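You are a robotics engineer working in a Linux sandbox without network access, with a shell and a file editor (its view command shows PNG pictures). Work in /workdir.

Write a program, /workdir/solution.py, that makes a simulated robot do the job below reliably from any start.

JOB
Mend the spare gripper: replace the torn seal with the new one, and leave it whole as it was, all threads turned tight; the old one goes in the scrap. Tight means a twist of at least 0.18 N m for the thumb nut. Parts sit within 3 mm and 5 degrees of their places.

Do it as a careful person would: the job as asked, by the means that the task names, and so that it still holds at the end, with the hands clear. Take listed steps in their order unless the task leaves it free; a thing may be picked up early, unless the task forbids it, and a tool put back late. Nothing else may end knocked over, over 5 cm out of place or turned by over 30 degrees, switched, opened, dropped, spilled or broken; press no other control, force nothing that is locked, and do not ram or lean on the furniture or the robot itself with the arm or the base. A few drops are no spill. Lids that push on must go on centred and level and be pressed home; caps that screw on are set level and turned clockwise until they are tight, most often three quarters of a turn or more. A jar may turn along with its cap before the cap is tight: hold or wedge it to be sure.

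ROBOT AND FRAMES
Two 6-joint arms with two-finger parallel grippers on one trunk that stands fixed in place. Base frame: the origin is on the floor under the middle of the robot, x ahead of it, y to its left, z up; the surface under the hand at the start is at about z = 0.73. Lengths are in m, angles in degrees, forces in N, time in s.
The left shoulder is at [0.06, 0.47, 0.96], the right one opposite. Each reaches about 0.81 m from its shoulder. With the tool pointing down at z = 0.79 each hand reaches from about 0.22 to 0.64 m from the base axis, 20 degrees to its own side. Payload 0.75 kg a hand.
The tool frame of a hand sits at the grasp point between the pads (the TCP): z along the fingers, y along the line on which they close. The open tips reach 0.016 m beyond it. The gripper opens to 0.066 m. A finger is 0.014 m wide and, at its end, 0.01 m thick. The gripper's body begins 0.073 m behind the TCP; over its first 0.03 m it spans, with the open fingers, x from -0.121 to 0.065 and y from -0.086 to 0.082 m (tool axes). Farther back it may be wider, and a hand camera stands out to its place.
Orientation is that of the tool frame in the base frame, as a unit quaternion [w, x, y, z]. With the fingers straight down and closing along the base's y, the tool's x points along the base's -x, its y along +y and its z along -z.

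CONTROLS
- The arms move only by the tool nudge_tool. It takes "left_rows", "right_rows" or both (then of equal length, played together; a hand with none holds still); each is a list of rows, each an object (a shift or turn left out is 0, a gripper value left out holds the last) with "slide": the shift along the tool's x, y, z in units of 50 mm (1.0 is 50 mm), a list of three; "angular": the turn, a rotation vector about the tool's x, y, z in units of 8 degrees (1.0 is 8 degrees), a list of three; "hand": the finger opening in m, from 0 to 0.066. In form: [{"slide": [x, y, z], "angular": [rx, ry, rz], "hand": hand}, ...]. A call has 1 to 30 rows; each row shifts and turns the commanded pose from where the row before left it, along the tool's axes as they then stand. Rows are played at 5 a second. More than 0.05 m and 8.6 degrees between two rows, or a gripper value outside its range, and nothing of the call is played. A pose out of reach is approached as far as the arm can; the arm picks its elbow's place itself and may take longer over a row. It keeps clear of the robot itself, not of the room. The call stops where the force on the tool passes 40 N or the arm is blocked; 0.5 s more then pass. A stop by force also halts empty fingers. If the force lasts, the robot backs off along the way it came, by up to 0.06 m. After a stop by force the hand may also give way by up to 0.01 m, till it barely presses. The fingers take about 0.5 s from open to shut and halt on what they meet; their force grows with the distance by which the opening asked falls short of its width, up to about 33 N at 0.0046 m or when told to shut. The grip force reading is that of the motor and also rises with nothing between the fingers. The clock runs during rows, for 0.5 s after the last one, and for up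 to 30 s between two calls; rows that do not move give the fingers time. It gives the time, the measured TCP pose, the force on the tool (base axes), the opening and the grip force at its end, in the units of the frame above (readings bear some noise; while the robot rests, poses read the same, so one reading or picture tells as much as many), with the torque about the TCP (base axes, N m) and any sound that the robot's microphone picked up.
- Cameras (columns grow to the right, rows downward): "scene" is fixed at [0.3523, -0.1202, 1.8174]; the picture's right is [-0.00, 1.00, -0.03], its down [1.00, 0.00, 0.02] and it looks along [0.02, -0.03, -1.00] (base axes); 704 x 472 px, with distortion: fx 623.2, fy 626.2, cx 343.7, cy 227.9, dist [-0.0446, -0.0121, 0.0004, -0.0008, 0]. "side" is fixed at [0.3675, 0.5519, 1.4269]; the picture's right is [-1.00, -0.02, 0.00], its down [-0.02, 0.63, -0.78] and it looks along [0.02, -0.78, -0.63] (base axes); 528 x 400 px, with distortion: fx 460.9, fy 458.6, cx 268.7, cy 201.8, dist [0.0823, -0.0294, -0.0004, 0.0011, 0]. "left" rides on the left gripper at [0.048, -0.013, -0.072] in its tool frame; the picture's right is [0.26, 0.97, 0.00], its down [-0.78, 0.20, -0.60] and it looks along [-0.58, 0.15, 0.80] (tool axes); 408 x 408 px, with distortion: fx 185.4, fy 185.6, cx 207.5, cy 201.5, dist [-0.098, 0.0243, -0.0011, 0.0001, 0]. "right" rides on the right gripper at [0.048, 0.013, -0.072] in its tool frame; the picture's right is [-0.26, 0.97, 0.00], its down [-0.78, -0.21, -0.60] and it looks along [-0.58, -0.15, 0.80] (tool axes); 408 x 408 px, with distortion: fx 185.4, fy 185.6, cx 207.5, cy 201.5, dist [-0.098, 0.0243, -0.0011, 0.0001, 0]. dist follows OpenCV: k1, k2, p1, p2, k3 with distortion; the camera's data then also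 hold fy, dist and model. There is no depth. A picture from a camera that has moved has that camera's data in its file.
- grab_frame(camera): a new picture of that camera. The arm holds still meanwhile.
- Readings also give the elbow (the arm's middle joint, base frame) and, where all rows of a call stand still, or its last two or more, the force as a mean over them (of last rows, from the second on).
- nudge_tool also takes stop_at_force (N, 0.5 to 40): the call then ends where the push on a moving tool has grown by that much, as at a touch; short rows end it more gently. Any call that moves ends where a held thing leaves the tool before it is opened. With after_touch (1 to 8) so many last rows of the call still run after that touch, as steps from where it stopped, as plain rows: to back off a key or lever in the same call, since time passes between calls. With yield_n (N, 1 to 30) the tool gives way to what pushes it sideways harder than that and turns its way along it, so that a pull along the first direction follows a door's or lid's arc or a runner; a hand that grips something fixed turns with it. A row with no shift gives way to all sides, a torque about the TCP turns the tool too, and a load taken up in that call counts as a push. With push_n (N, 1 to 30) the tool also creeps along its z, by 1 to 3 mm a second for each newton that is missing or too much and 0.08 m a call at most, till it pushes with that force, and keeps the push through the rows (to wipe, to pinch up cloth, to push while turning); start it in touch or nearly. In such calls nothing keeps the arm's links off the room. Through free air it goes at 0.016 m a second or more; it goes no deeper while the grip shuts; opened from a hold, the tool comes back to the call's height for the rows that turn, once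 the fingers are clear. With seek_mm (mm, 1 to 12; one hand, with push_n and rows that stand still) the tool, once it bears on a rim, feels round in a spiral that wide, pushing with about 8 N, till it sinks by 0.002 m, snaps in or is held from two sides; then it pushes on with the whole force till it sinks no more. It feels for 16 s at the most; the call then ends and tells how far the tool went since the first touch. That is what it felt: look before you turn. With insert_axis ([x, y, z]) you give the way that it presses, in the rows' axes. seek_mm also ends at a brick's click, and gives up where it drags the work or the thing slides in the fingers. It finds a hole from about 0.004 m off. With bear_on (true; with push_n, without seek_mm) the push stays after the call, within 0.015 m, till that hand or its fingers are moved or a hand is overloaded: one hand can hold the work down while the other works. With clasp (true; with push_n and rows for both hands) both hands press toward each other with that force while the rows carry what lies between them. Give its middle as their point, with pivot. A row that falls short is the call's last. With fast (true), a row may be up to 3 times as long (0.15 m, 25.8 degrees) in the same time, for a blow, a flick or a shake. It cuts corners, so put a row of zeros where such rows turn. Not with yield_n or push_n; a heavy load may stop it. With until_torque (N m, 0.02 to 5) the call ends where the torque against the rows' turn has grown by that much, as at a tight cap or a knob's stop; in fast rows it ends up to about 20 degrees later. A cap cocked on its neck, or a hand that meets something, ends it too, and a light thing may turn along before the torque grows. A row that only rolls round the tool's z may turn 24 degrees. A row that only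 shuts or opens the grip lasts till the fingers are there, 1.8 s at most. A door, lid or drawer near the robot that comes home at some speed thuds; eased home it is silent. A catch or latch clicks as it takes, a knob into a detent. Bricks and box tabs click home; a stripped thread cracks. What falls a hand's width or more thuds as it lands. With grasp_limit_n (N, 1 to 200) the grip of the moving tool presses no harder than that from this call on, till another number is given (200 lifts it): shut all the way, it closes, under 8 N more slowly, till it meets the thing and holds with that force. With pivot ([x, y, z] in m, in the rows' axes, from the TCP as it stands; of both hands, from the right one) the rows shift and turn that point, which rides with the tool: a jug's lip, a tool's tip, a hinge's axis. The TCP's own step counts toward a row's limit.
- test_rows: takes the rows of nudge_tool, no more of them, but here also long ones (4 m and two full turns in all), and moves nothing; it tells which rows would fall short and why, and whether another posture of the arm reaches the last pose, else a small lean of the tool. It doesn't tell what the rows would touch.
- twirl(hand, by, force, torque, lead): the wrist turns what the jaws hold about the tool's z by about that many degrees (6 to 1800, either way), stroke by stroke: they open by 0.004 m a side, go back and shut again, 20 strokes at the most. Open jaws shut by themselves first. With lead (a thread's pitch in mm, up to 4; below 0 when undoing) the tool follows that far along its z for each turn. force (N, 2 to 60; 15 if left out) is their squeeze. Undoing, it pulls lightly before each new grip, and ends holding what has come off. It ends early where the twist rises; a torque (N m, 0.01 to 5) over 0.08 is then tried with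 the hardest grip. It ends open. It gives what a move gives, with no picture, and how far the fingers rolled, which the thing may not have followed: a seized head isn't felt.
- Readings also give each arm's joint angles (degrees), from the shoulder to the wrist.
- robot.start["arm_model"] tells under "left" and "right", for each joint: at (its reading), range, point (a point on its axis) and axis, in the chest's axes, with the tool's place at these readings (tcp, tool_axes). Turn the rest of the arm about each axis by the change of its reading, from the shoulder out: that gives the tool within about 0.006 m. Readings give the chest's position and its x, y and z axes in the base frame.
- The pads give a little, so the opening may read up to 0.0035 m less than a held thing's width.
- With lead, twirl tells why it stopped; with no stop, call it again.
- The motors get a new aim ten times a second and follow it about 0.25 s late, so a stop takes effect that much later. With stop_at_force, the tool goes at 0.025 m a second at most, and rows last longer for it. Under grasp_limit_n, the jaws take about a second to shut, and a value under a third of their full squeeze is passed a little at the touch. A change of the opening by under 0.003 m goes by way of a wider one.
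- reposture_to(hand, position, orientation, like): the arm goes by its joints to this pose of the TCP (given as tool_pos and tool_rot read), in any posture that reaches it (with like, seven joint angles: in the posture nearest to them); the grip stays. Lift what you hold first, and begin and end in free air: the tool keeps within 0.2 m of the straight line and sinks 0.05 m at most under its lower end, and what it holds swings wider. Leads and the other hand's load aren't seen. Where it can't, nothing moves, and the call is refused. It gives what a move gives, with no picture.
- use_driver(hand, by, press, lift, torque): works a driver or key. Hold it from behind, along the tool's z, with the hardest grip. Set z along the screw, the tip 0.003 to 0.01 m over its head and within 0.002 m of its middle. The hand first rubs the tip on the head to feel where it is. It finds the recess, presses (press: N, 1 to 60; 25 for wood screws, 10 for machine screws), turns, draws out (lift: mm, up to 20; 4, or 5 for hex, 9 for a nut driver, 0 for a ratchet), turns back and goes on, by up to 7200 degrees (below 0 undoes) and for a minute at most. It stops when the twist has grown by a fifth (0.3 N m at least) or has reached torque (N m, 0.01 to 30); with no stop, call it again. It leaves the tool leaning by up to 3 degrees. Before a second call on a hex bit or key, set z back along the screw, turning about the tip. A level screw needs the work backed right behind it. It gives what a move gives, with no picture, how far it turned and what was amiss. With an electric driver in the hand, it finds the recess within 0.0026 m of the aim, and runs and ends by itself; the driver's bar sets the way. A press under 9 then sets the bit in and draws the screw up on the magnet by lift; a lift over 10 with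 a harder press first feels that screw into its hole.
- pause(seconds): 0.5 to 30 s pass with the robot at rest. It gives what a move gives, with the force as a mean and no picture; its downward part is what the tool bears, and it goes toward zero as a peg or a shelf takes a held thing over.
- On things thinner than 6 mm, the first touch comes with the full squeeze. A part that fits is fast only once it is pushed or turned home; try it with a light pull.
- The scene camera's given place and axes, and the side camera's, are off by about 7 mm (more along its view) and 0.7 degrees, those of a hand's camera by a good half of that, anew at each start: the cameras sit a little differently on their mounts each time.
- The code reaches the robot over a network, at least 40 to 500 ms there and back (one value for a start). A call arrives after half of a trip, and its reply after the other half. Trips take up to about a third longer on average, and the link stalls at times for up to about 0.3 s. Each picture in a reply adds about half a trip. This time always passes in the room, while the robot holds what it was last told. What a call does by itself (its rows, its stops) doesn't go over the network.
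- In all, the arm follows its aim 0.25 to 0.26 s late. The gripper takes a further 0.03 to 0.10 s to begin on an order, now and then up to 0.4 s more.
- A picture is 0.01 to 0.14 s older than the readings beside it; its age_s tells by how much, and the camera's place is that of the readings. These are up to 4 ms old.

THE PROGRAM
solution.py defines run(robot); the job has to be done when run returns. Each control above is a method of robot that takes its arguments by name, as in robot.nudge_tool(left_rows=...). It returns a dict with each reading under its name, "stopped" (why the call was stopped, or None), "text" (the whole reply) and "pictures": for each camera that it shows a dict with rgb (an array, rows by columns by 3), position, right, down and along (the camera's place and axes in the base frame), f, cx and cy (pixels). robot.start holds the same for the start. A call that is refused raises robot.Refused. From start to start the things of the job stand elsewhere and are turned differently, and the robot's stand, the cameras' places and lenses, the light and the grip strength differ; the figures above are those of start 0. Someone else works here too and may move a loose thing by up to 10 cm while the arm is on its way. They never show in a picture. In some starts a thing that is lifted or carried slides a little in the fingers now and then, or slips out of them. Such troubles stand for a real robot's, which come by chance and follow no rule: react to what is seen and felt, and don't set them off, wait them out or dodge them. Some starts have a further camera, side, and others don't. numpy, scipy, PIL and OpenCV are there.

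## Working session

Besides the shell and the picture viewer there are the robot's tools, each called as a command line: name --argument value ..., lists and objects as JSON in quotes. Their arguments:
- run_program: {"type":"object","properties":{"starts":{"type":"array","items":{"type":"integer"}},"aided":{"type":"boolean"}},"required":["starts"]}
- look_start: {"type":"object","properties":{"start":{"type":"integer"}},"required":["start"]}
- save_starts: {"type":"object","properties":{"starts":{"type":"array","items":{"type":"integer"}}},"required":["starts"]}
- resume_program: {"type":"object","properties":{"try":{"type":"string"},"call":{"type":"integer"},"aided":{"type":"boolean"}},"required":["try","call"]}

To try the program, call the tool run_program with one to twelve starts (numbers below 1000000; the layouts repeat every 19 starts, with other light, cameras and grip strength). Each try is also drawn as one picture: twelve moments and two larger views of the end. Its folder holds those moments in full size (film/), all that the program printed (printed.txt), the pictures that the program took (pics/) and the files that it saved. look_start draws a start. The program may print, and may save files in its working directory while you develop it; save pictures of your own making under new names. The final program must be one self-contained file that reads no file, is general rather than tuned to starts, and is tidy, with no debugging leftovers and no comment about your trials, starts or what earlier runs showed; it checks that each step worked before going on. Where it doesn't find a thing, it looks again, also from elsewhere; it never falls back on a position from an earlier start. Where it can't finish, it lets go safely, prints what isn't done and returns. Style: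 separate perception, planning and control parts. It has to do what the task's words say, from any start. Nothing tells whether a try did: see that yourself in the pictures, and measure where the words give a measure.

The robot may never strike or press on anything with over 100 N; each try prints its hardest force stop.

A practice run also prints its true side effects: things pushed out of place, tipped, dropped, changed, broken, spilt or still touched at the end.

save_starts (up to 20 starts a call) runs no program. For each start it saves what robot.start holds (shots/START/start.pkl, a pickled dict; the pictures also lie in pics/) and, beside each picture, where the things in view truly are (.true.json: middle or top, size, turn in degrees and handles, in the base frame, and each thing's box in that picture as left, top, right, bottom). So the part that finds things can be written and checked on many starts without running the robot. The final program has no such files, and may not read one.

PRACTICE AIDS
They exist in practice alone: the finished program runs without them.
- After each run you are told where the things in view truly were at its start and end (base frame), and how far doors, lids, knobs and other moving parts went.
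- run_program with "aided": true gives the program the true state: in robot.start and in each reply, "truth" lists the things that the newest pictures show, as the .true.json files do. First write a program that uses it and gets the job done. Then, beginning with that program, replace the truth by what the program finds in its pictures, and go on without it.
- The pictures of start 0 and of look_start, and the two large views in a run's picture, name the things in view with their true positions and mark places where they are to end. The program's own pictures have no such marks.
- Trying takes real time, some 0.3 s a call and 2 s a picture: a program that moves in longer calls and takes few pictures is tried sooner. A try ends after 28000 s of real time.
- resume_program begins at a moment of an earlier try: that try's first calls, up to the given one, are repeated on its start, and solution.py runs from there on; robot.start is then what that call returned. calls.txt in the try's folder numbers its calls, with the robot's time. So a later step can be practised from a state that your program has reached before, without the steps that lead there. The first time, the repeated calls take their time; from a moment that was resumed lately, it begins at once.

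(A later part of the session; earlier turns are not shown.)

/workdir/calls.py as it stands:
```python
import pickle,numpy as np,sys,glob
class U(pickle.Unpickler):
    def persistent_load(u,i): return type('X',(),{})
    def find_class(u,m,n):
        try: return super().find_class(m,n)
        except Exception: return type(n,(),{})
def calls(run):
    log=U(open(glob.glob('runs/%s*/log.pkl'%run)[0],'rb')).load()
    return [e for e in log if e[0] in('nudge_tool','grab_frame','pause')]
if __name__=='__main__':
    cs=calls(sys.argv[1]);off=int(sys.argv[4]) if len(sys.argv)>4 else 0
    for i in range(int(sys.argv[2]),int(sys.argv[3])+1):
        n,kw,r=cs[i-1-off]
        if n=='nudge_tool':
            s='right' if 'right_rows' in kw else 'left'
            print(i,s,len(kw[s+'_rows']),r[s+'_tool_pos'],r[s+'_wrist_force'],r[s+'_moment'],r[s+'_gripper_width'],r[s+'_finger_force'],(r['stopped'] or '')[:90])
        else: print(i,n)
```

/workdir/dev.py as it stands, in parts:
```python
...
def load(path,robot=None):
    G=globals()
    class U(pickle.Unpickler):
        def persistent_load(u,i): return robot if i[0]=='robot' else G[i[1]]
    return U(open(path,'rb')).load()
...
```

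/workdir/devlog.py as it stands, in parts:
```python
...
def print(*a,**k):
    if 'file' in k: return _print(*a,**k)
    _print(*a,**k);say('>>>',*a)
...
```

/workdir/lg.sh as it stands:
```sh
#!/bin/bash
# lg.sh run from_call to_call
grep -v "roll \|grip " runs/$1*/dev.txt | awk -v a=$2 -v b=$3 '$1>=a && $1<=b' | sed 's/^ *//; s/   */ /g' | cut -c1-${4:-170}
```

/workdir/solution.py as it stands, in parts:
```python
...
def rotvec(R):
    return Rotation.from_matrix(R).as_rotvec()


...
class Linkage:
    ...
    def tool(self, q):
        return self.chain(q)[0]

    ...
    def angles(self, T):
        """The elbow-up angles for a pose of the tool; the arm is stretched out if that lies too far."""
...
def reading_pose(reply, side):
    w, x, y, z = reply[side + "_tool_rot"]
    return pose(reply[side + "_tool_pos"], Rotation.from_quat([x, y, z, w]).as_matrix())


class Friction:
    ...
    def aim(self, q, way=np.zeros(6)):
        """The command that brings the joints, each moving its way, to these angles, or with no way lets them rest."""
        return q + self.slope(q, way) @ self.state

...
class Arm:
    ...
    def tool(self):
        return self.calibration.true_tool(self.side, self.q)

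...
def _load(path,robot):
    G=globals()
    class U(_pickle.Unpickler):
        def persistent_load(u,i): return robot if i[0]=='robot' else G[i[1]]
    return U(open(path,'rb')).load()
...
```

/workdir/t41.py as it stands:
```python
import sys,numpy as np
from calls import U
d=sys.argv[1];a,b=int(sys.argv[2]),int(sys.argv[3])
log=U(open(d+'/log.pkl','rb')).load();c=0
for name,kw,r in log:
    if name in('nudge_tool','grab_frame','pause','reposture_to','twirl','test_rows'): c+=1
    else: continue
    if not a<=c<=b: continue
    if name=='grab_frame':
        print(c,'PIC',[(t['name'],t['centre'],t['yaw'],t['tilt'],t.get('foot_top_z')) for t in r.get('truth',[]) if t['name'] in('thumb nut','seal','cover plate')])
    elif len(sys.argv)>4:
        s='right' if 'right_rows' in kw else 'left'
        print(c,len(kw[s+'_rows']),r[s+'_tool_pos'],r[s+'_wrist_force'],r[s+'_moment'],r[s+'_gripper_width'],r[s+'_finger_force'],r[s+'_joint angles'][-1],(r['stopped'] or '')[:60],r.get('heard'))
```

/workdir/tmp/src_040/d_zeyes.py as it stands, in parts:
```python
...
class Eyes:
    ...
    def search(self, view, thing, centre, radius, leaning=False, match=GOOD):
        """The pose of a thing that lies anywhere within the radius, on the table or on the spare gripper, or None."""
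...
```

```bash
cd /workdir; ./lg.sh 041_start25 225 322 130; python3 t41.py runs/041_start25 300 322 1 | cut -c1-150; echo; ./lg.sh 041_start137 225 312 130
```

```text
226 518 stand p31 right True m0.78/n476 innov [-0.1 0.3 0.1 | -0.1 0.1 -0.1] 0.0s
226 518 locate p31 thumb nut (418.3 -62.8 135.4 yaw 0 tilt 0) m0.96/n53 [-0.7 -0.6 0.0 | 0.0 0.0 -0.5] true-bel [-4.31 -4.22 1.61]
226 518 plan right final cost 0.00 from (419.0 -62.2 135.4 yaw 0 tilt 0) tool (419.0 -62.2 153.4 yaw -90 lean 0) to (419.0 -62.2 1
227 521 went right (419.2 -63.7 196.7 yaw -89 lean 0) miss [ 0.21 -1.49 -0.7 ] F [-0.6 0.1 -1.3]
228 521 stand p32 right True m0.79/n501 innov [0.0 -0.1 0.0 | -0.0 -0.0 -0.0] 0.1s
228 521 locate p32 thumb nut (418.3 -62.7 135.4 yaw 0 tilt 0) m0.94/n53 [-0.7 -0.5 0.0 | 0.0 0.0 -0.5] true-bel [-4.26 -4.32 1.59]
233 530 settle True 2 miss [0.1 -0.5 -1.0 | -0.2 0.0 -0.1]
244 562 settle True 1 miss [-0.6 -0.8 0.6 | 0.5 -0.2 -0.2]
272 644 ! stopped in row 3 (right hand): the torque grew by the amount asked; the commanded pose is now the measured one None
281 653 settle False 2 miss [1.4 1.9 7.7 | 0.5 -0.3 0.9]
284 658 ! stopped in row 10 (right hand): the torque grew by the amount asked; the commanded pose is now the measured one None
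288 661 ! stopped in row 1 (right hand): the held thing left the tool; the commanded pose is now the measured one None
293 674 settle False 2 miss [1.3 0.8 12.2 | 0.8 -0.8 -0.0]
295 679 >>> trying again: the jaws did not close well on the thumb nut
297 683 plan right final cost 0.04 from (419.0 -62.1 135.4 yaw 0 tilt 0) tool (419.0 -62.1 153.4 yaw 75 lean 0) to (419.0 -62.1 13
298 688 went right (420.8 -61.4 209.7 yaw 76 lean 1) miss [ 1.81 0.78 12.25] F [4.1 5.2 0.6]
299 688 stand p33 right True m0.82/n349 innov [-2.4 0.3 -0.3 | -0.1 -0.3 0.1] 0.0s
299 688 locate p33 thumb nut (417.8 -64.3 135.3 yaw 0 tilt 0) m0.86/n51 [-1.6 -2.4 0.0 | 0.0 0.0 -0.4] true-bel [-3.77 -2.69 -4.33
305 698 ! stopped in row 2 (right hand): the torque grew by the amount asked; the commanded pose is now the measured one None
310 703 ! stopped in row 3 (right hand): the torque grew by the amount asked; the commanded pose is now the measured one None
318 711 settle False 2 miss [3.0 3.0 10.2 | 1.1 -1.0 1.6]
320 713 >>> trying again: the jaws did not close well on the thumb nut
322 717 plan right final cost 0.04 from (419.4 -61.9 135.3 yaw 0 tilt 0) tool (419.4 -61.9 153.3 yaw 105 lean 0) to (419.4 -61.9 1
300 9 [0.4176, -0.0702, 0.9104] [-4.8, -4.1, -1.8] [0.06, -0.1, 0.01] 0.0441 0.0 -27.7  None
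301 8 [0.4196, -0.0687, 0.8851] [4.1, 4.2, 0.7] [-0.09, 0.05, -0.01] 0.0441 0.0 -27.7  None
302 3 [0.4197, -0.0687, 0.8852] [-0.9, -2.0, -0.4] [0.07, -0.05, -0.02] 0.0341 0.0 -27.7  None
303 6 [0.4197, -0.0687, 0.8849] [-1.6, -1.4, 0.0] [0.07, -0.05, 0.02] 0.0341 0.1 -154.8  None
304 2 [0.4198, -0.0695, 0.8851] [-2.1, -2.1, -0.9] [-0.03, -0.12, 0.01] 0.0249 32.7 -155.0  None
305 25 [0.4206, -0.0692, 0.8851] [-1.5, -0.1, -0.2] [-0.18, -0.09, -0.22] 0.0249 33.2 -153.3 stopped in row 2 (right hand): the torque grew by the amo
306 1 [0.4207, -0.0692, 0.8849] [5.2, 5.5, 5.8] [-0.17, 0.08, 0.2] 0.0249 33.2 -153.3  None
307 1 [0.4201, -0.0695, 0.8851] [1.3, 1.0, 1.0] [-0.12, 0.07, 0.15] 0.0245 33.4 -149.9  None
308 1 [0.4206, -0.0696, 0.885] [1.1, 1.3, 0.1] [0.03, 0.03, 0.15] 0.0244 33.0 -146.9  None
309 1 [0.4208, -0.0701, 0.8849] [2.7, 1.9, 1.6] [-0.13, 0.08, 0.04] 0.0239 32.8 -143.3  None
310 25 [0.421, -0.0704, 0.8849] [4.1, 4.0, 6.2] [-0.19, 0.09, -0.24] 0.0239 33.2 -138.1 stopped in row 3 (right hand): the torque grew by the amount N
311 1 [0.421, -0.0703, 0.8849] [-1.7, -2.1, 2.3] [-0.02, -0.05, 0.15] 0.0239 33.0 -138.2  None
312 1 [0.4211, -0.0704, 0.8849] [2.1, 1.3, 2.0] [-0.07, 0.08, 0.32] 0.0239 32.9 -136.3  None
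313 1 [0.4213, -0.0706, 0.8849] [1.5, 0.5, 1.8] [0.01, 0.01, 0.35] 0.0239 32.7 -133.4  None
314 1 [0.4213, -0.0707, 0.8849] [1.0, -0.6, 0.9] [0.07, 0.02, 0.39] 0.024 32.9 -130.7  None
315 1 [0.4215, -0.0708, 0.8849] [-0.8, -1.7, 0.0] [0.11, -0.06, 0.45] 0.024 33.4 -128.0  None
316 3 [0.4216, -0.0702, 0.8868] [2.2, 2.8, -2.6] [-0.13, 0.02, -0.01] 0.0339 0.1 -129.7  None
317 4 [0.4213, -0.0672, 0.896] [-1.6, -0.7, -1.0] [0.03, -0.08, 0.01] 0.0339 0.1 -131.2  None
318 4 [0.4215, -0.0668, 0.8947] [0.1, 0.0, -1.1] [0.07, -0.11, 0.0] 0.0339 0.1 -131.2  None
319 2 [0.421, -0.0673, 0.8951] [1.2, 1.4, -1.0] [-0.12, 0.05, 0.01] 0.0339 0.1 -155.1  None
320 2 [0.4206, -0.0676, 0.8958] [-2.6, -3.1, -1.4] [0.05, -0.07, 0.02] 0.0002 25.8 -155.1  None
321 3 [0.4203, -0.0666, 0.8973] [0.7, 0.7, -3.0] [0.07, -0.09, 0.03] 0.0299 0.0 -156.5  None
322 10 [0.4208, -0.0669, 0.9493] [2.6, 4.0, -0.2] [-0.01, 0.08, -0.01] 0.0299 0.1 -158.5  None

225 577 went right (410.3 -65.0 198.3 yaw -90 lean 0) miss [-1.01 0.81 1.58] F [-0.8 -0.7 -1.2]
226 577 stand p32 right True m0.76/n500 innov [0.1 -0.1 1.0 | -0.1 0.0 -0.1] 0.1s
226 577 locate p32 thumb nut (410.4 -66.1 134.8 yaw 0 tilt 0) m0.92/n53 [-0.7 -0.1 0.0 | 0.0 0.0 0.0] true-bel [ 3.62 -0.89 2.21] 
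228 581 settle True 1 miss [0.1 0.4 0.6 | 0.4 0.3 0.1]
256 673 settle True 1 miss [0.8 0.3 1.1 | 1.0 -0.6 -0.1]
274 730 ! stopped in row 5 (right hand): the torque grew by the amount asked; the commanded pose is now the measured one None
280 737 ! stopped in row 4 (right hand): the torque grew by the amount asked; the commanded pose is now the measured one None
287 746 ! stopped in row 3 (right hand): the torque grew by the amount asked; the commanded pose is now the measured one None
293 752 ! stopped in row 3 (right hand): the torque grew by the amount asked; the commanded pose is now the measured one None
299 760 settle False 2 miss [2.2 2.5 4.6 | 0.6 -0.5 2.5]
302 764 ! stopped in row 3 (right hand): the torque grew by the amount asked; the commanded pose is now the measured one None
307 771 stand p33 right True m0.77/n449 innov [-1.2 -1.5 -0.4 | -0.0 -0.0 0.1] 0.1s
307 771 CHECKPOINT 09
307 771 BRING thumb nut seat
307 771 plan right final cost 0.04 from (290.3 -128.4 -2.2 yaw 0 tilt 0) tool (290.3 -128.4 15.8 yaw 90 lean 0) to (411.3 -191.6 1
308 777 went right (292.2 -131.1 60.4 yaw 91 lean 0) miss [ 1.86 -2.65 0.57] F [-0.7 -0.9 -0.7]
309 777 locate p34 thumb nut (291.2 -128.4 -2.2 yaw 0 tilt 0) m0.91/n53 m0.59/n72 [0.9 0.0 0.0 | 0.0 0.0 -0.0] true-bel [ 2.78 -0.
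```

```bash
cd /workdir; cat > t43.py <<'E'
import re,glob,sys,numpy as np
from calls import U
from scipy.spatial.transform import Rotation as R
for d in sorted(glob.glob('runs/039_start*'))+sorted(glob.glob('runs/032_start*'))+sorted(glob.glob('runs/041_start*')):
    L=open(d+'/dev.txt').read().split('\n');n=0;out=[]
    for l in L:
        if 'torque grew' in l: n+=1
        m=re.search(r'went \w+ .* miss \[(.*?)\]',l)
        if m and n: out.append('%d stops: [%s]'%(n,' '.join('%5.1f'%float(x) for x in m[1].split())));n=0
    print(d[5:].ljust(13),' | '.join(out))
E
python3 t43.py; sed -n 200,260p src/g_arm.py; grep -n "roll\|grip 0\|settle" runs/041_start137/dev.txt | awk '$2>=228 && $2<=306' | cut -c1-125
```

```text
039_start112  1 stops: [  4.0  -1.5  -1.1] | 1 stops: [  5.7   0.1   1.7]
039_start113  1 stops: [  8.1   1.2  -1.6] | 1 stops: [ -1.1   2.0   1.5]
039_start114  1 stops: [  3.1  -3.6  -0.3] | 1 stops: [  3.3  -1.8  -0.7]
039_start115  1 stops: [ -0.5  -3.6  -1.1] | 1 stops: [  3.9   0.0   0.5]
039_start116  1 stops: [  7.2  -0.7  -3.0] | 1 stops: [  1.3   4.2   0.4]
039_start117  1 stops: [  6.5  -1.3   0.6] | 1 stops: [  0.9   2.0   1.2]
039_start118  1 stops: [  2.0  -1.9  -0.7] | 1 stops: [  4.4   0.2  -0.0]
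039_start119  1 stops: [ -0.1   0.1  -1.3] | 1 stops: [  1.1   3.5   1.7]
039_start120  1 stops: [  3.7  -1.6   1.3] | 2 stops: [  1.9  -0.6  -1.5]
039_start121  1 stops: [  7.2   0.8   0.5] | 1 stops: [  2.4   3.5   1.1]
039_start122  1 stops: [ 10.7   5.4   2.0] | 1 stops: [  3.5  -0.5   0.6]
039_start123  1 stops: [  4.1  -1.2  -1.2] | 1 stops: [  4.0  -0.3  -1.3]
032_start100  1 stops: [  1.1  -3.9   1.2] | 1 stops: [  0.8   1.0   1.1]
032_start101  1 stops: [  2.8  -0.9   0.4] | 1 stops: [  6.5  -1.6   0.3]
032_start102  1 stops: [  0.1   3.3   0.6] | 2 stops: [  0.2   0.7  -0.5]
032_start103  1 stops: [  5.0   0.1   0.3] | 1 stops: [  5.9  -0.6  -0.5]
032_start104  1 stops: [  7.3  -2.9   1.3] | 1 stops: [  4.7  -0.2   0.7]
032_start105  1 stops: [  5.8  -0.2  -0.8] | 1 stops: [  0.2   3.5   1.4]
032_start106  1 stops: [  4.6   2.4   1.1] | 1 stops: [ -0.3   2.7   2.0]
032_start107  1 stops: [  7.7  -0.4   1.1] | 1 stops: [  1.7   6.1   0.9]
032_start108  1 stops: [  4.4  -0.1   0.4] | 1 stops: [  3.9  -2.6  -0.1]
032_start109  1 stops: [ -0.1   0.1   1.1] | 1 stops: [  0.2   2.6   1.7]
032_start110  1 stops: [  3.2  -2.9   3.8] | 1 stops: [ -0.7  -0.7  -0.4]
032_start111  1 stops: [  5.3  -2.9   0.2] | 1 stops: [  0.5   1.6   2.4]
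041_start107  
041_start116  2 stops: [  9.3   1.5  -1.3] | 2 stops: [  0.5   3.0   2.2]
041_start120  3 stops: [  0.1   0.9   8.4] | 2 stops: [  0.2   1.8   7.3] | 2 stops: [  0.1   1.0  12.0] | 3 stops: [  2.4  -0.7  -0.2] | 2 stops: [  1.4   0.9   1.4]
041_start136  2 stops: [  6.0   1.0  -0.0] | 2 stops: [  2.0   2.7   2.5]
041_start137  5 stops: [  1.9  -2.6   0.6] | 2 stops: [  4.0   0.6  -0.6]
041_start16   3 stops: [  0.5   0.7   6.9] | 3 stops: [  4.5  -0.1   0.2] | 2 stops: [  1.6   2.8   4.4]
041_start25   2 stops: [  1.8   0.8  12.2] | 2 stops: [  0.9   2.7  10.5] | 2 stops: [  0.6   0.2   7.7] | 2 stops: [  0.1  -1.4   1.1] | 2 stops: [  7.2  -0.0  -0.3]
041_start3    4 stops: [ -1.6   1.5   0.8] | 2 stops: [ -0.8   3.1   0.5]
                return False

    def lifted(self, T, height):
        """The pose from which the shoulder alone lowers the tool by that height to T."""
        q = self.angles_for(T)
        q[1] += height / self.linkage.jacobian(q)[2, 1]
        return self.calibration.true_tool(self.side, q)

    def sink(self, depth):
        """Lowers the tool by the shoulder alone, so that the other joints' friction cannot bend its way."""
        change = np.eye(6)[1] * -depth / self.lever(np.zeros(3))[2, 1]
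        return self.follow([self.q + part * change for part in (0.25, 0.5, 0.75, 1)], free=False)

    def stir(self, depth, point, centre, radius):
        """Bears down like sink while the wrist leads a point of the tool in a spiral round a centre nearby."""
        lever = self.lever(point)
        down = np.eye(6)[1] * -depth / lever[2, 1]
        sideways = np.eye(6)[:, 3:5] @ np.linalg.inv(lever[:2, 3:5])
        spiral = [radius * np.sin(angle) * rot((0, 0, 6 * angle))[:2, 0] for angle in np.linspace(0, np.pi, 22)]
        return self.follow([self.q + down + sideways @ (centre + offset) for offset in spiral], free=False)
186: 228  581   settle True 1 miss [0.1 0.4 0.6 | 0.4 0.3 0.1]
187: 232  590   grip 0.0 tool (411.4 -66.6 152.1 yaw -154 lean 0) part  F [ 0.5  0.9 -0.1] w 23.8
188: 233  596   roll 200 q5 45 twist 0.016 (411.1 -66.2 152.9 yaw 7 lean 0) F [2.8 3.2 0.1] w 23.8
189: 234  600   roll 110 q5 155 twist 0.007 (410.8 -66.5 153.0 yaw -104 lean 0) F [4.2 4.1 1.1] w 23.8
190: 237  607   grip 0.0 tool (410.5 -66.9 152.9 yaw -154 lean 1) part  F [-4.4 -5.4 -0.4] w 24.8
191: 238  614   roll 200 q5 45 twist 0.041 (411.8 -66.5 152.5 yaw 7 lean 0) F [5.1 4.5 0.1] w 24.8
192: 239  617   roll 110 q5 155 twist -0.006 (410.6 -67.1 152.5 yaw -104 lean 0) F [ 1.6  1.2 -0.2] w 24.8
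193: 242  624   grip 0.0 tool (410.0 -66.8 150.7 yaw -154 lean 1) part  F [1.  1.9 0.6] w 24.1
194: 243  631   roll 200 q5 45 twist 0.039 (412.2 -66.6 150.3 yaw 7 lean 0) F [ 1.8  1.3 -0.6] w 24.1
195: 244  634   roll 110 q5 155 twist 0.014 (410.6 -67.5 150.3 yaw -104 lean 1) F [-2.2 -3.1 -1.3] w 24.1
196: 247  641   grip 0.0 tool (409.7 -67.1 150.5 yaw -154 lean 1) part  F [-1.  -1.5 -0.7] w 24.8
197: 248  648   roll 200 q5 45 twist 0.014 (412.5 -66.3 150.3 yaw 7 lean 0) F [3.4 3.5 0.1] w 24.8
198: 249  651   roll 110 q5 155 twist 0.062 (410.7 -68.0 150.2 yaw -104 lean 1) F [1.3 0.4 0.9] w 24.8
199: 252  658   grip 0.0 tool (409.7 -67.5 149.4 yaw -154 lean 1) part  F [ 1.7  2.  -0.6] w 24.4
200: 253  666   roll 200 q5 45 twist -0.005 (412.7 -66.5 149.1 yaw 7 lean 1) F [ 5.9  5.7 -0.3] w 24.2
201: 254  669   roll 110 q5 155 twist 0.032 (410.7 -68.2 149.0 yaw -104 lean 1) F [5.5 6.4 2.7] w 24.2
202: 256  673   settle True 1 miss [0.8 0.3 1.1 | 1.0 -0.6 -0.1]
203: 258  678   grip 0.0 tool (411.4 -66.5 152.7 yaw -154 lean 0) part  F [ 2.9  3.4 -0.3] w 24.8
204: 259  684   roll 200 q5 44 twist 0.049 (411.1 -66.6 152.1 yaw 7 lean 0) F [ 2.8  2.5 -0.4] w 24.8
205: 260  687   roll 111 q5 155 twist 0.057 (410.9 -66.7 152.0 yaw -104 lean 0) F [ 1.4  0.3 -0.1] w 24.8
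206: 263  695   grip 0.0 tool (410.6 -67.0 152.3 yaw -154 lean 0) part  F [-0.7 -2.3  0. ] w 24.6
207: 264  700   roll 200 q5 45 twist -0.013 (411.7 -66.7 151.7 yaw 7 lean 0) F [ 0.1 -0.6 -0.5] w 24.4
208: 265  704   roll 110 q5 155 twist 0.042 (410.8 -67.2 151.6 yaw -104 lean 0) F [ 1.   0.3 -0.5] w 24.3
209: 268  711   grip 0.0 tool (410.4 -66.8 151.8 yaw -154 lean 0) part  F [ 0.5 -0.8 -0.6] w 24.3
210: 269  717   roll 200 q5 45 twist 0.040 (411.6 -66.6 151.3 yaw 7 lean 0) F [3.  2.8 0.5] w 24.3
211: 270  720   roll 110 q5 155 twist 0.063 (410.8 -66.9 151.4 yaw -103 lean 0) F [3.4 4.  0.3] w 24.2
212: 273  727   grip 0.0 tool (410.5 -66.8 151.5 yaw -154 lean 0) part  F [ 0.4  1.5 -0.7] w 24.9
214: 274  730   roll 200 q5 -126 twist -0.186 (410.3 -66.4 151.4 yaw 178 lean 0) F [-1.8 -1.9 -0.1] w 24.9
215: 275  731   roll 3 q5 -126 twist 0.151 (410.4 -66.4 151.3 yaw 177 lean 0) F [3.4 4.3 2.5] w 24.9
216: 276  732   roll 3 q5 -123 twist 0.156 (410.3 -66.4 151.3 yaw 174 lean 0) F [1.7 2.3 0.5] w 24.9
217: 277  733   roll 3 q5 -120 twist 0.234 (410.3 -66.4 151.3 yaw 171 lean 0) F [1.9 2.1 1.4] w 24.9
218: 278  734   roll 3 q5 -116 twist 0.145 (410.3 -66.3 151.3 yaw 168 lean 1) F [1.9 2.1 1.8] w 24.6
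219: 279  735   roll 3 q5 -113 twist 0.093 (410.2 -66.2 151.3 yaw 164 lean 0) F [2.1 1.4 1. ] w 24.4
221: 280  737   roll 200 q5 -101 twist -0.214 (409.7 -65.7 151.2 yaw 152 lean 0) F [ 0.1  0.8 -0.1] w 23.9
222: 281  738   roll 3 q5 -101 twist 0.157 (409.7 -65.7 151.2 yaw 153 lean 0) F [1.5 1.8 2.8] w 23.9
223: 282  739   roll 3 q5 -99 twist 0.323 (409.7 -65.7 151.2 yaw 151 lean 0) F [ 0.5  1.4 -0.3] w 23.9
224: 283  740   roll 3 q5 -96 twist 0.364 (409.6 -65.6 151.3 yaw 148 lean 0) F [ 0.3 -0.6  0.3] w 23.9
225: 286  744   grip 0.0 tool (411.9 -65.9 155.3 yaw -154 lean 1) part  F [-0.9 -3.5 -3.8] w 25.0
227: 287  746   roll 45 q5 -153 twist -0.259 (412.0 -66.0 155.3 yaw -156 lean 1) F [-1.6 -3.3  0.2] w 25.1
228: 288  747   roll 3 q5 -153 twist 0.107 (412.0 -66.0 155.3 yaw -156 lean 1) F [3.2 4.2 3.5] w 25.1
229: 289  748   roll 3 q5 -151 twist 0.263 (412.0 -66.0 155.3 yaw -158 lean 1) F [1.6 1.2 1. ] w 25.1
230: 290  749   roll 3 q5 -147 twist 0.207 (412.1 -66.0 155.3 yaw -161 lean 1) F [-2.2 -3.8  0.3] w 25.1
231: 291  750   roll 3 q5 -144 twist 0.181 (412.1 -66.1 155.2 yaw -165 lean 1) F [1.8 0.7 1.3] w 24.7
232: 292  751   roll 3 q5 -141 twist 0.083 (412.2 -66.1 155.2 yaw -168 lean 1) F [1.1 1.  1.9] w 24.4
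234: 293  752   roll 200 q5 -129 twist -0.383 (412.4 -66.4 155.1 yaw -179 lean 1) F [0.6 2.7 0.6] w 24.3
235: 294  753   roll 3 q5 -129 twist 0.082 (412.4 -66.4 155.1 yaw -179 lean 1) F [3.8 3.1 2.6] w 24.1
236: 295  754   roll 3 q5 -128 twist 0.264 (412.4 -66.4 155.1 yaw 179 lean 1) F [2.1 1.5 0.3] w 24.1
237: 296  755   roll 3 q5 -125 twist 0.421 (412.4 -66.4 155.1 yaw 177 lean 1) F [1.4 0.4 1.4] w 24.1
238: 299  760   settle False 2 miss [2.2 2.5 4.6 | 0.6 -0.5 2.5]
239: 301  763   grip 0.0 tool (413.4 -65.5 156.3 yaw -153 lean 1) part  F [ 4.2  3.7 -0.3] w 24.1
241: 302  764   roll 45 q5 -154 twist -0.105 (413.6 -65.5 156.3 yaw -155 lean 1) F [1.9 2.1 2.1] w 24.5
242: 303  765   roll 3 q5 -154 twist 0.254 (413.6 -65.5 156.3 yaw -154 lean 1) F [1.1 2.1 1.8] w 24.5
243: 304  766   roll 3 q5 -152 twist 0.390 (413.7 -65.5 156.4 yaw -157 lean 2) F [1.2 0.4 1. ] w 24.6
```

```bash
cd /workdir; cat > t44.py <<'E'
import re,glob,sys,numpy as np,os
from calls import U
from scipy.spatial.transform import Rotation as R
def pose(r,s):
    w,x,y,z=r[s+'_tool_rot'];T=np.eye(4);T[:3,:3]=R.from_quat([x,y,z,w]).as_matrix();T[:3,3]=r[s+'_tool_pos'];return T
def step(row):
    T=np.eye(4);T[:3,3]=np.array(row['slide'])*.05;T[:3,:3]=R.from_rotvec(np.radians(8*np.array(row['angular']))).as_matrix();return T
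res={}
for d in sorted(glob.glob('runs/0[2-4]*_start*')):
    if not os.path.exists(d+'/log.pkl'): continue
    try: log=[e for e in U(open(d+'/log.pkl','rb')).load() if e[0]=='nudge_tool']
    except Exception: continue
    for i,(n,kw,r) in enumerate(log):
        if not r['stopped']: continue
        s='right' if 'right_rows' in kw else 'left';C=pose(r,s);z0=C[2,3]
        for n2,kw2,r2 in log[i+1:i+25]:
            if s+'_rows' not in kw2 or r2['stopped']: break
            for row in kw2[s+'_rows']: C=C@step(row)
            T=pose(r2,s)
            if T[2,3]-z0>.02:
                res.setdefault(re.sub(r'\d+','',r['stopped'].split(':')[1])[:34],[]).append(np.r_[(T[:3,3]-C[:3,3])*1e3,np.degrees(R.from_matrix(T[:3,:3]@C[:3,:3].T).as_rotvec())]);break
np.set_printoptions(precision=1,suppress=True)
for k,v in res.items():
    v=np.array(v);print(k,len(v),'reading-command: median',np.median(v,0),'sd',v.std(0));
    if len(v)<40: print('   z:',v[:,2])
E
python3 t44.py; python3 - <<'E'
import sys;sys.path.insert(0,'/workdir')
import solution as S,numpy as np
class R: pass
job=S._load('runs/041_start25/ck_09.pkl',R())[1]
a=job.arms[0];np.set_printoptions(precision=1,suppress=True)
T=a.linkage.tool(a.q);C=a.linkage.tool(a.friction.aim(a.q));print('model: reading - relaxed command',(T[:3,3]-C[:3,3])*1e3,np.degrees(S.rotvec(T[:3,:3]@C[:3,:3].T)))
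E
```

```text
 the force on the tool passed its  19 reading-command: median [-1.2 -1.  -2.2 -0.2  0.2  0. ] sd [1.6 1.5 2.5 0.4 0.3 0.5]
   z: [-3.2 -0.6 -0.2 -4.7  0.1 -5.3  1.  -4.3 -2.9  3.7 -2.1 -3.7 -0.5 -2.2
 -1.3 -2.6 -2.3 -7.9 -0.6]
 the torque grew by the amount ask 154 reading-command: median [-0.5 -0.4 -2.9 -0.2  0.2  1.1] sd [0.6 0.6 1.1 0.1 0.1 0.4]
 the held thing left the tool; the 24 reading-command: median [-0.4 -0.7 -2.8 -0.2  0.2  0. ] sd [1.6 1.5 4.8 0.4 0.4 0.2]
   z: [-3.8 -3.7 -2.  -4.9  1.  -5.3  3.3 -4.   9.5  2.8  1.9 -0.9 -6.5 -0.8
 12.  -4.1 -3.1 -6.7 -2.5 -9.3 -5.3  1.1 -2.1 -3.3]
 the arm was blocked (hand on some 1 reading-command: median [-1.8 -1.2 -3.3 -0.   0.3 -0.6] sd [0. 0. 0. 0. 0. 0.]
   z: [-3.3]
model: reading - relaxed command [ -1.2  -1.4 -14.3] [-1.3  1.1  0.1]
```

```bash
cd /workdir; cat > t45.py <<'E'
import sys,glob,numpy as np
import solution as S
from calls import U
class R: pass
np.set_printoptions(precision=1,suppress=True)
out=[]
for d in sorted(glob.glob('runs/039_start*')+glob.glob('runs/041_start*')):
    try: job=S._load(d+'/ck_08.pkl',R())[1]
    except Exception: continue
    a=job.arms[0];log=[e for e in U(open(d+'/log.pkl','rb')).load() if e[0]=='nudge_tool']
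    for n,kw,r in log:
        if r['stopped'] and 'torque' in r['stopped']:
            q=a.linkage.angles(S.reading_pose(r,a.side));T=a.linkage.tool(q);C=a.linkage.tool(a.friction.aim(q))
            out.append(np.r_[(T[:3,3]-C[:3,3])*1e3,np.degrees(S.rotvec(T[:3,:3]@C[:3,:3].T))]);break
out=np.array(out);print('model reading - relaxed command: mean',out.mean(0),'sd',out.std(0));print(out[:,2])
E
python3 t45.py; awk '/BRING finger seat/{f=1} f' runs/041_start136/dev.txt | cut -c1-175 | head -90
```

```text
model reading - relaxed command: mean [ -2.4  -2.8 -13.9  -1.3   1.1  -0. ] sd [0.4 0.4 2.1 0.1 0.1 0. ]
[-16.5  -9.7 -13.2 -15.7 -11.6 -12.2 -15.1 -15.4 -12.9 -13.7 -15.8 -17.  -11.8 -15.8 -12.1 -15.3 -13.9 -16.4 -10.6]
 367  970 BRING finger seat
 367  970  plan right final cost 0.17 from (472.9 -280.1 -1.7 yaw -150 tilt 0) tool (471.4 -277.5 51.3 yaw -60 lean 0) to (362.9 -151.6 130.3 yaw 0 tilt 0) tool (363.0 -154.6 
 369  980   went right (473.4 -274.8 123.8 yaw -59 lean 0) miss [1.99 2.67 2.46] F [ 0.  -0.2 -0.9]
 370  980   locate p39 finger (472.4 -279.6 -1.7 yaw -150 tilt 0) m0.80/n140 [0.2 -0.7 0.0 | 0.0 0.0 -0.1] true-bel [ 0.33 -4.61  1.42] tilt 0
 372  985   settle True 1 miss [0.1 -0.3 -0.1 | 0.1 -0.3 -0.0]
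 374  989   grip 0.0 tool (470.5 -277.1 51.1 yaw -60 lean 0) part  F [-0.7 -1.1 -0.1] w 19.2
 375  996   went right (361.9 -153.6 221.8 yaw 90 lean 0) miss [-1.01  1.15 -0.1 ] F [-0.4 -0.2 -1.2]
 376  996   hold p40 True m0.82/n157 [0.7 0.5 3.5 | 0.9 -0.4 -1.7] true-bel [ 2.73 -3.92  1.3 ] tilt 0
 376  996   stand p40 right True m0.90/n297 innov [-0.8 1.0 0.3 | 0.1 -0.0 0.2] 0.0s
 378 1002   sink 8.0 tool (361.9 -153.4 191.3 yaw 92 lean 2) part (361.8 -150.9 141.9 yaw 0 tilt 1) F [ 2.   2.2 -0.3] w 19.2
 379 1005   ! None snap
 379 1005   let go (362.3 -151.0 131.2 yaw 0 tilt 0) F [-1.5 -1.4 10.6]
 380 1006   grip 29.5 tool (362.7 -153.3 180.0 yaw 92 lean 1) part  F [-0.7 -1.3  2. ] w 29.2
 382 1010   stand p41 right True m0.87/n518 innov [0.8 -0.1 0.0 | 0.0 0.3 -0.1] 0.1s
 382 1010   locate p41 finger (362.5 -151.3 130.1 yaw 2 tilt 0) m0.85/n124 [-0.5 0.4 0.0 | 0.0 0.0 1.8] true-bel [ 1.47 -4.22  1.64] tilt 0
 382 1010 CHECKPOINT 11
 382 1010 BRING finger seat
 382 1010  plan right final cost 0.08 from (597.0 -503.9 -1.9 yaw 120 tilt 0) tool (599.6 -502.4 51.1 yaw -150 lean 0) to (363.1 -199.7 130.1 yaw -180 tilt 0) tool (363.1 -196
 384 1020   went right (600.2 -500.7 122.7 yaw -149 lean 0) miss [0.62 1.65 1.6 ] F [ 3.5  0.5 -0.3]
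 385 1020   search p42 scrap tray () (461.4 -440.6 0.4 yaw -1 tilt 0) m0.98/n100 m0.98/n100 m0.65/n67 true-bel [-0.36 -9.41 -0.42] tilt 0 0.1s
 385 1020   locate p42 finger (599.2 -501.0 -1.9 yaw 120 tilt 0) m0.81/n124 [1.4 -3.3 0.0 | 0.0 0.0 -0.0] true-bel [-2.41 -8.68  1.64] tilt 0
 389 1030   settle True 2 miss [-0.0 0.1 -1.0 | -0.5 -0.0 -0.1]
 390 1031   grip 0.0 tool (600.7 -499.0 50.3 yaw -150 lean 1) part  F [-3.   0.1  0.2] w 19.0
 391 1037   went right (363.0 -196.8 221.7 yaw -90 lean 0) miss [-0.12  0.56  0.61] F [-0.3 -1.3 -0.5]
 392 1037   hold p43 True m0.87/n158 [0.4 0.7 6.0 | 0.5 -0.3 -1.5] true-bel [ 2.19 -3.92  1.23] tilt 1
 392 1037   stand p43 right True m0.75/n335 innov [-1.0 -0.6 0.3 | -0.3 -0.5 0.1] 0.0s
 396 1045   settle False 3 miss [-0.7 -1.1 -2.0 | -0.1 -0.1 0.3]
 397 1048   sink 5.4 tool (362.8 -198.0 193.7 yaw -88 lean 1) part (363.0 -200.6 147.5 yaw -179 tilt 0) F [-0.9 -0.5  3.3] w 19.0
 398 1054   stir 5.7 tool (363.4 -197.1 193.6 yaw -88 lean 1) part (363.5 -199.9 147.4 yaw -180 tilt 0) F [-0.7  0.4  9.1] w 19.0
 399 1059   stir 6.6 tool (364.6 -196.3 193.5 yaw -88 lean 1) part (364.6 -199.0 147.3 yaw -180 tilt 0) F [-1.3  1.7  6.1] w 19.0
 400 1062   went right (361.7 -198.4 213.1 yaw -88 lean 0) miss [-1.71 -1.38 -1.83] F [ 0.1  0.4 -0.3]
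 401 1062   hold p44 True m0.89/n157 [-0.1 -0.3 -0.1 | -0.3 0.1 0.1] true-bel [ 2.42 -3.44  0.94] tilt 1
 401 1062   stand p44 right True m0.78/n308 innov [0.3 0.3 0.5 | -0.2 0.1 -0.0] 0.1s
 403 1068   settle True 1 miss [0.2 -0.0 -0.1 | -0.1 0.2 -0.1]
 404 1070   sink 7.4 tool (364.5 -196.1 193.9 yaw -88 lean 0) part (364.5 -198.5 147.6 yaw -180 tilt 0) F [-1.9 -1.8  4.2] w 19.0
 405 1076   stir 5.8 tool (365.7 -195.7 193.7 yaw -88 lean 0) part (365.6 -198.3 147.4 yaw -180 tilt 0) F [2.2 2.6 9.1] w 19.0
 406 1082   stir 6.6 tool (366.8 -195.1 193.8 yaw -89 lean 0) part (366.6 -197.9 147.5 yaw 180 tilt 0) F [ 1.4  0.9 10.4] w 19.0
 407 1085   went right (362.9 -197.4 213.3 yaw -88 lean 0) miss [-0.4  -0.28 -1.81] F [-1.6 -1.6 -0.9]
 408 1085   hold p45 True m0.89/n157 [-0.0 0.1 0.1 | 0.0 0.0 0.0] true-bel [ 2.16 -3.44  0.71] tilt 1
 408 1085   stand p45 right True m0.77/n313 innov [-0.1 -0.2 0.2 | -0.1 -0.0 0.0] 0.0s
 410 1090   sink 7.6 tool (363.8 -197.0 193.9 yaw -89 lean 1) part (363.9 -199.5 147.7 yaw 180 tilt 0) F [-1.1 -1.6  2.5] w 19.0
 411 1096   stir 5.9 tool (365.5 -195.5 193.9 yaw -89 lean 1) part (365.8 -198.2 147.7 yaw 180 tilt 0) F [2.5 2.4 8.2] w 19.0
 412 1102   stir 6.9 tool (366.0 -194.8 193.7 yaw -89 lean 0) part (365.9 -197.6 147.5 yaw 180 tilt 0) F [-0.9 -0.5  8.1] w 19.0
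 412 1102 >>> trying again: the finger does not go on
 414 1108   went right (469.8 -268.9 57.3 yaw -58 lean 0) miss [ 0.33  0.03 -0.88] F [-0.7  0.6 -1.9]
 416 1113   let go (475.8 -269.5 1.8 yaw -150 tilt 1) F [2.6 0.9 5.9]
 417 1115   grip 29.5 tool (473.9 -267.7 47.8 yaw -59 lean 1) part  F [0.1 0.  1.3] w 29.1
 419 1118   locate p46 finger (476.5 -269.5 -2.1 yaw -149 tilt 0) m0.77/n130 [-1.3 0.4 -3.8 | 0.0 0.0 1.3] true-bel [-0.79 -3.77  1.81] tilt 0
 419 1118  plan right final cost 0.03 from (476.5 -269.5 -2.1 yaw -149 tilt 0) tool (475.0 -266.9 50.9 yaw -59 lean 0) to (363.3 -199.7 129.9 yaw -180 tilt 0) tool (363.3 -196
 420 1121   went right (475.5 -267.1 122.7 yaw -59 lean 0) miss [ 0.53 -0.15  1.77] F [2.2 1.4 0.6]
 421 1121   locate p47 finger (476.3 -269.3 -2.1 yaw -148 tilt 0) m0.79/n139 [0.1 -0.3 0.0 | 0.0 0.0 0.3] true-bel [-0.59 -3.98  1.81] tilt 0
 424 1129   grip 0.0 tool (474.4 -266.8 50.5 yaw -58 lean 0) part  F [1.5 0.9 0.5] w 19.2
 425 1133   went right (362.4 -195.2 218.5 yaw -90 lean 0) miss [-0.81  1.41 -2.89] F [ 0.7  0.8 -1.9]
 426 1133   hold p48 True m0.85/n159 [0.5 -0.2 3.9 | 0.9 -0.4 -1.2] true-bel [ 2.75 -2.97  1.08] tilt 1
 426 1133   stand p48 right True m0.73/n324 innov [-0.2 -0.1 -0.2 | -0.0 -0.1 0.0] 0.0s
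 428 1138   settle True 1 miss [0.1 -0.5 1.1 | -0.3 -0.2 0.3]
 429 1140   sink 8.6 tool (363.5 -198.1 196.2 yaw -88 lean 1) part (363.6 -200.4 147.5 yaw -180 tilt 0) F [-1.4 -1.4  3.5] w 19.1
 430 1146   stir 5.7 tool (365.0 -197.7 196.1 yaw -89 lean 1) part (364.9 -200.1 147.3 yaw 180 tilt 0) F [-1.5 -2.   7.9] w 19.1
 431 1152   stir 6.5 tool (366.3 -197.5 196.0 yaw -89 lean 0) part (366.0 -199.9 147.2 yaw 179 tilt 0) F [1.5 1.1 9.9] w 19.1
 432 1155   went right (363.5 -198.3 217.7 yaw -89 lean 1) miss [ 0.16 -0.66  0.12] F [-2.5 -1.5 -1.7]
 433 1155   hold p49 True m0.86/n160 [-0.0 0.1 0.1 | 0.1 0.0 -0.2] true-bel [ 2.6  -3.07  0.77] tilt 1
 433 1155   stand p49 right True m0.76/n315 innov [-0.3 -0.1 0.1 | -0.1 -0.1 -0.0] 0.0s
 435 1160   settle True 1 miss [0.5 -0.4 -1.2 | -0.1 -0.2 0.0]
 436 1162   sink 6.3 tool (364.0 -197.9 196.3 yaw -88 lean 1) part (364.3 -199.9 147.6 yaw -180 tilt 0) F [-2.7 -1.6  5.8] w 19.1
 437 1168   stir 5.8 tool (365.4 -196.7 196.2 yaw -88 lean 1) part (365.6 -198.6 147.5 yaw -180 tilt 0) F [1.5 0.6 9.6] w 19.1
 438 1174   stir 6.8 tool (365.4 -196.8 196.2 yaw -89 lean 1) part (365.2 -198.9 147.5 yaw -180 tilt 0) F [-1.  -0.3  7.6] w 19.1
 439 1177   went right (362.3 -197.6 216.8 yaw -88 lean 1) miss [-1.14  0.   -0.57] F [ 0.  -0.8 -1.7]
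 440 1177   hold p50 True m0.85/n160 [-0.1 0.0 0.0 | -0.0 0.1 0.0] true-bel [ 2.83 -2.73  0.57] tilt 1
 440 1177   stand p50 right True m0.79/n315 innov [0.3 0.2 0.3 | -0.0 0.1 -0.0] 0.0s
 442 1183   sink 6.0 tool (364.0 -196.9 196.3 yaw -88 lean 1) part (364.1 -198.9 147.6 yaw -180 tilt 0) F [0.4 0.8 5.9] w 19.1
 443 1189   stir 5.9 tool (365.5 -196.1 196.2 yaw -89 lean 1) part (365.6 -198.1 147.5 yaw -180 tilt 0) F [1.7 2.8 6.6] w 19.1
 444 1195   stir 6.8 tool (365.9 -195.6 196.2 yaw -89 lean 1) part (365.7 -197.8 147.5 yaw -180 tilt 0) F [2.8 1.9 9.8] w 19.1
 444 1195 >>> trying again: the finger does not go on
 446 1200   went right (471.3 -269.7 60.6 yaw -59 lean 1) miss [ 1.57 -0.3   0.01] F [ 2.2  1.  -1.2]
 448 1205   let go (473.9 -271.0 2.2 yaw -150 tilt 1) F [-0.1 -0.5  4.3]
 449 1206   grip 29.5 tool (472.2 -268.6 50.3 yaw -59 lean 2) part  F [0.6 1.  0.3] w 29.2
 451 1210   locate p51 finger (474.6 -271.0 -2.1 yaw -148 tilt 0) m0.79/n122 [-1.1 0.4 -4.2 | 0.0 0.0 2.2] true-bel [ 0.15 -4.19  1.81] tilt 0
 451 1210  plan right final cost 0.03 from (474.6 -271.0 -2.1 yaw -148 tilt 0) tool (473.0 -268.5 50.9 yaw -58 lean 0) to (363.3 -199.7 129.9 yaw -180 tilt 0) tool (363.3 -196
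 452 1213   went right (472.3 -267.8 122.2 yaw -58 lean 0) miss [-0.74  0.73  1.3 ] F [-3.  -1.6 -0.7]
 453 1213   locate p52 finger (474.9 -271.2 -2.1 yaw -148 tilt 0) m0.80/n124 [-0.1 0.3 0.0 | 0.0 0.0 -0.3] true-bel [-0.09 -4.04  1.81] tilt 0
 456 1220   grip 0.0 tool (473.3 -267.2 51.8 yaw -58 lean 0) part  F [2.3 1.5 0.5] w 19.3
 457 1225   went right (363.2 -195.7 219.1 yaw -90 lean 0) miss [-0.14 -0.24 -3.51] F [ 0.7 -0.9 -1.8]
 458 1225   hold p53 True m0.85/n157 [0.2 -0.3 3.9 | 1.4 -0.1 -0.7] true-bel [ 2.91 -3.76  0.65] tilt 1
 458 1225   stand p53 right True m0.75/n340 innov [-0.3 -0.1 -0.1 | -0.0 -0.1 0.0] 0.0s
 460 1230   settle True 1 miss [-0.5 -0.4 1.8 | -0.2 0.1 -0.3]
 461 1232   sink 9.3 tool (363.0 -197.3 197.6 yaw -89 lean 1) part (362.9 -200.2 147.6 yaw 180 tilt 0) F [0.9 1.2 8.7] w 19.3
 462 1238   stir 5.8 tool (364.4 -196.3 197.4 yaw -89 lean 1) part (364.3 -199.0 147.4 yaw -180 tilt 0) F [-0.7  0.3  9.5] w 19.3
 463 1244   stir 6.7 tool (365.8 -195.2 197.5 yaw -89 lean 1) part (365.6 -197.9 147.5 yaw -180 tilt 0) F [ 1.2  1.6 10.3] w 19.3
 464 1247   went right (363.0 -198.6 216.1 yaw -89 lean 1) miss [-0.33 -1.64 -2.69] F [-3.  -1.7 -0.9]
 465 1247   hold p54 True m0.87/n156 [0.2 0.3 0.1 | 0.3 -0.2 -0.3] true-bel [ 3.15 -3.04  0.55] tilt 1
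```

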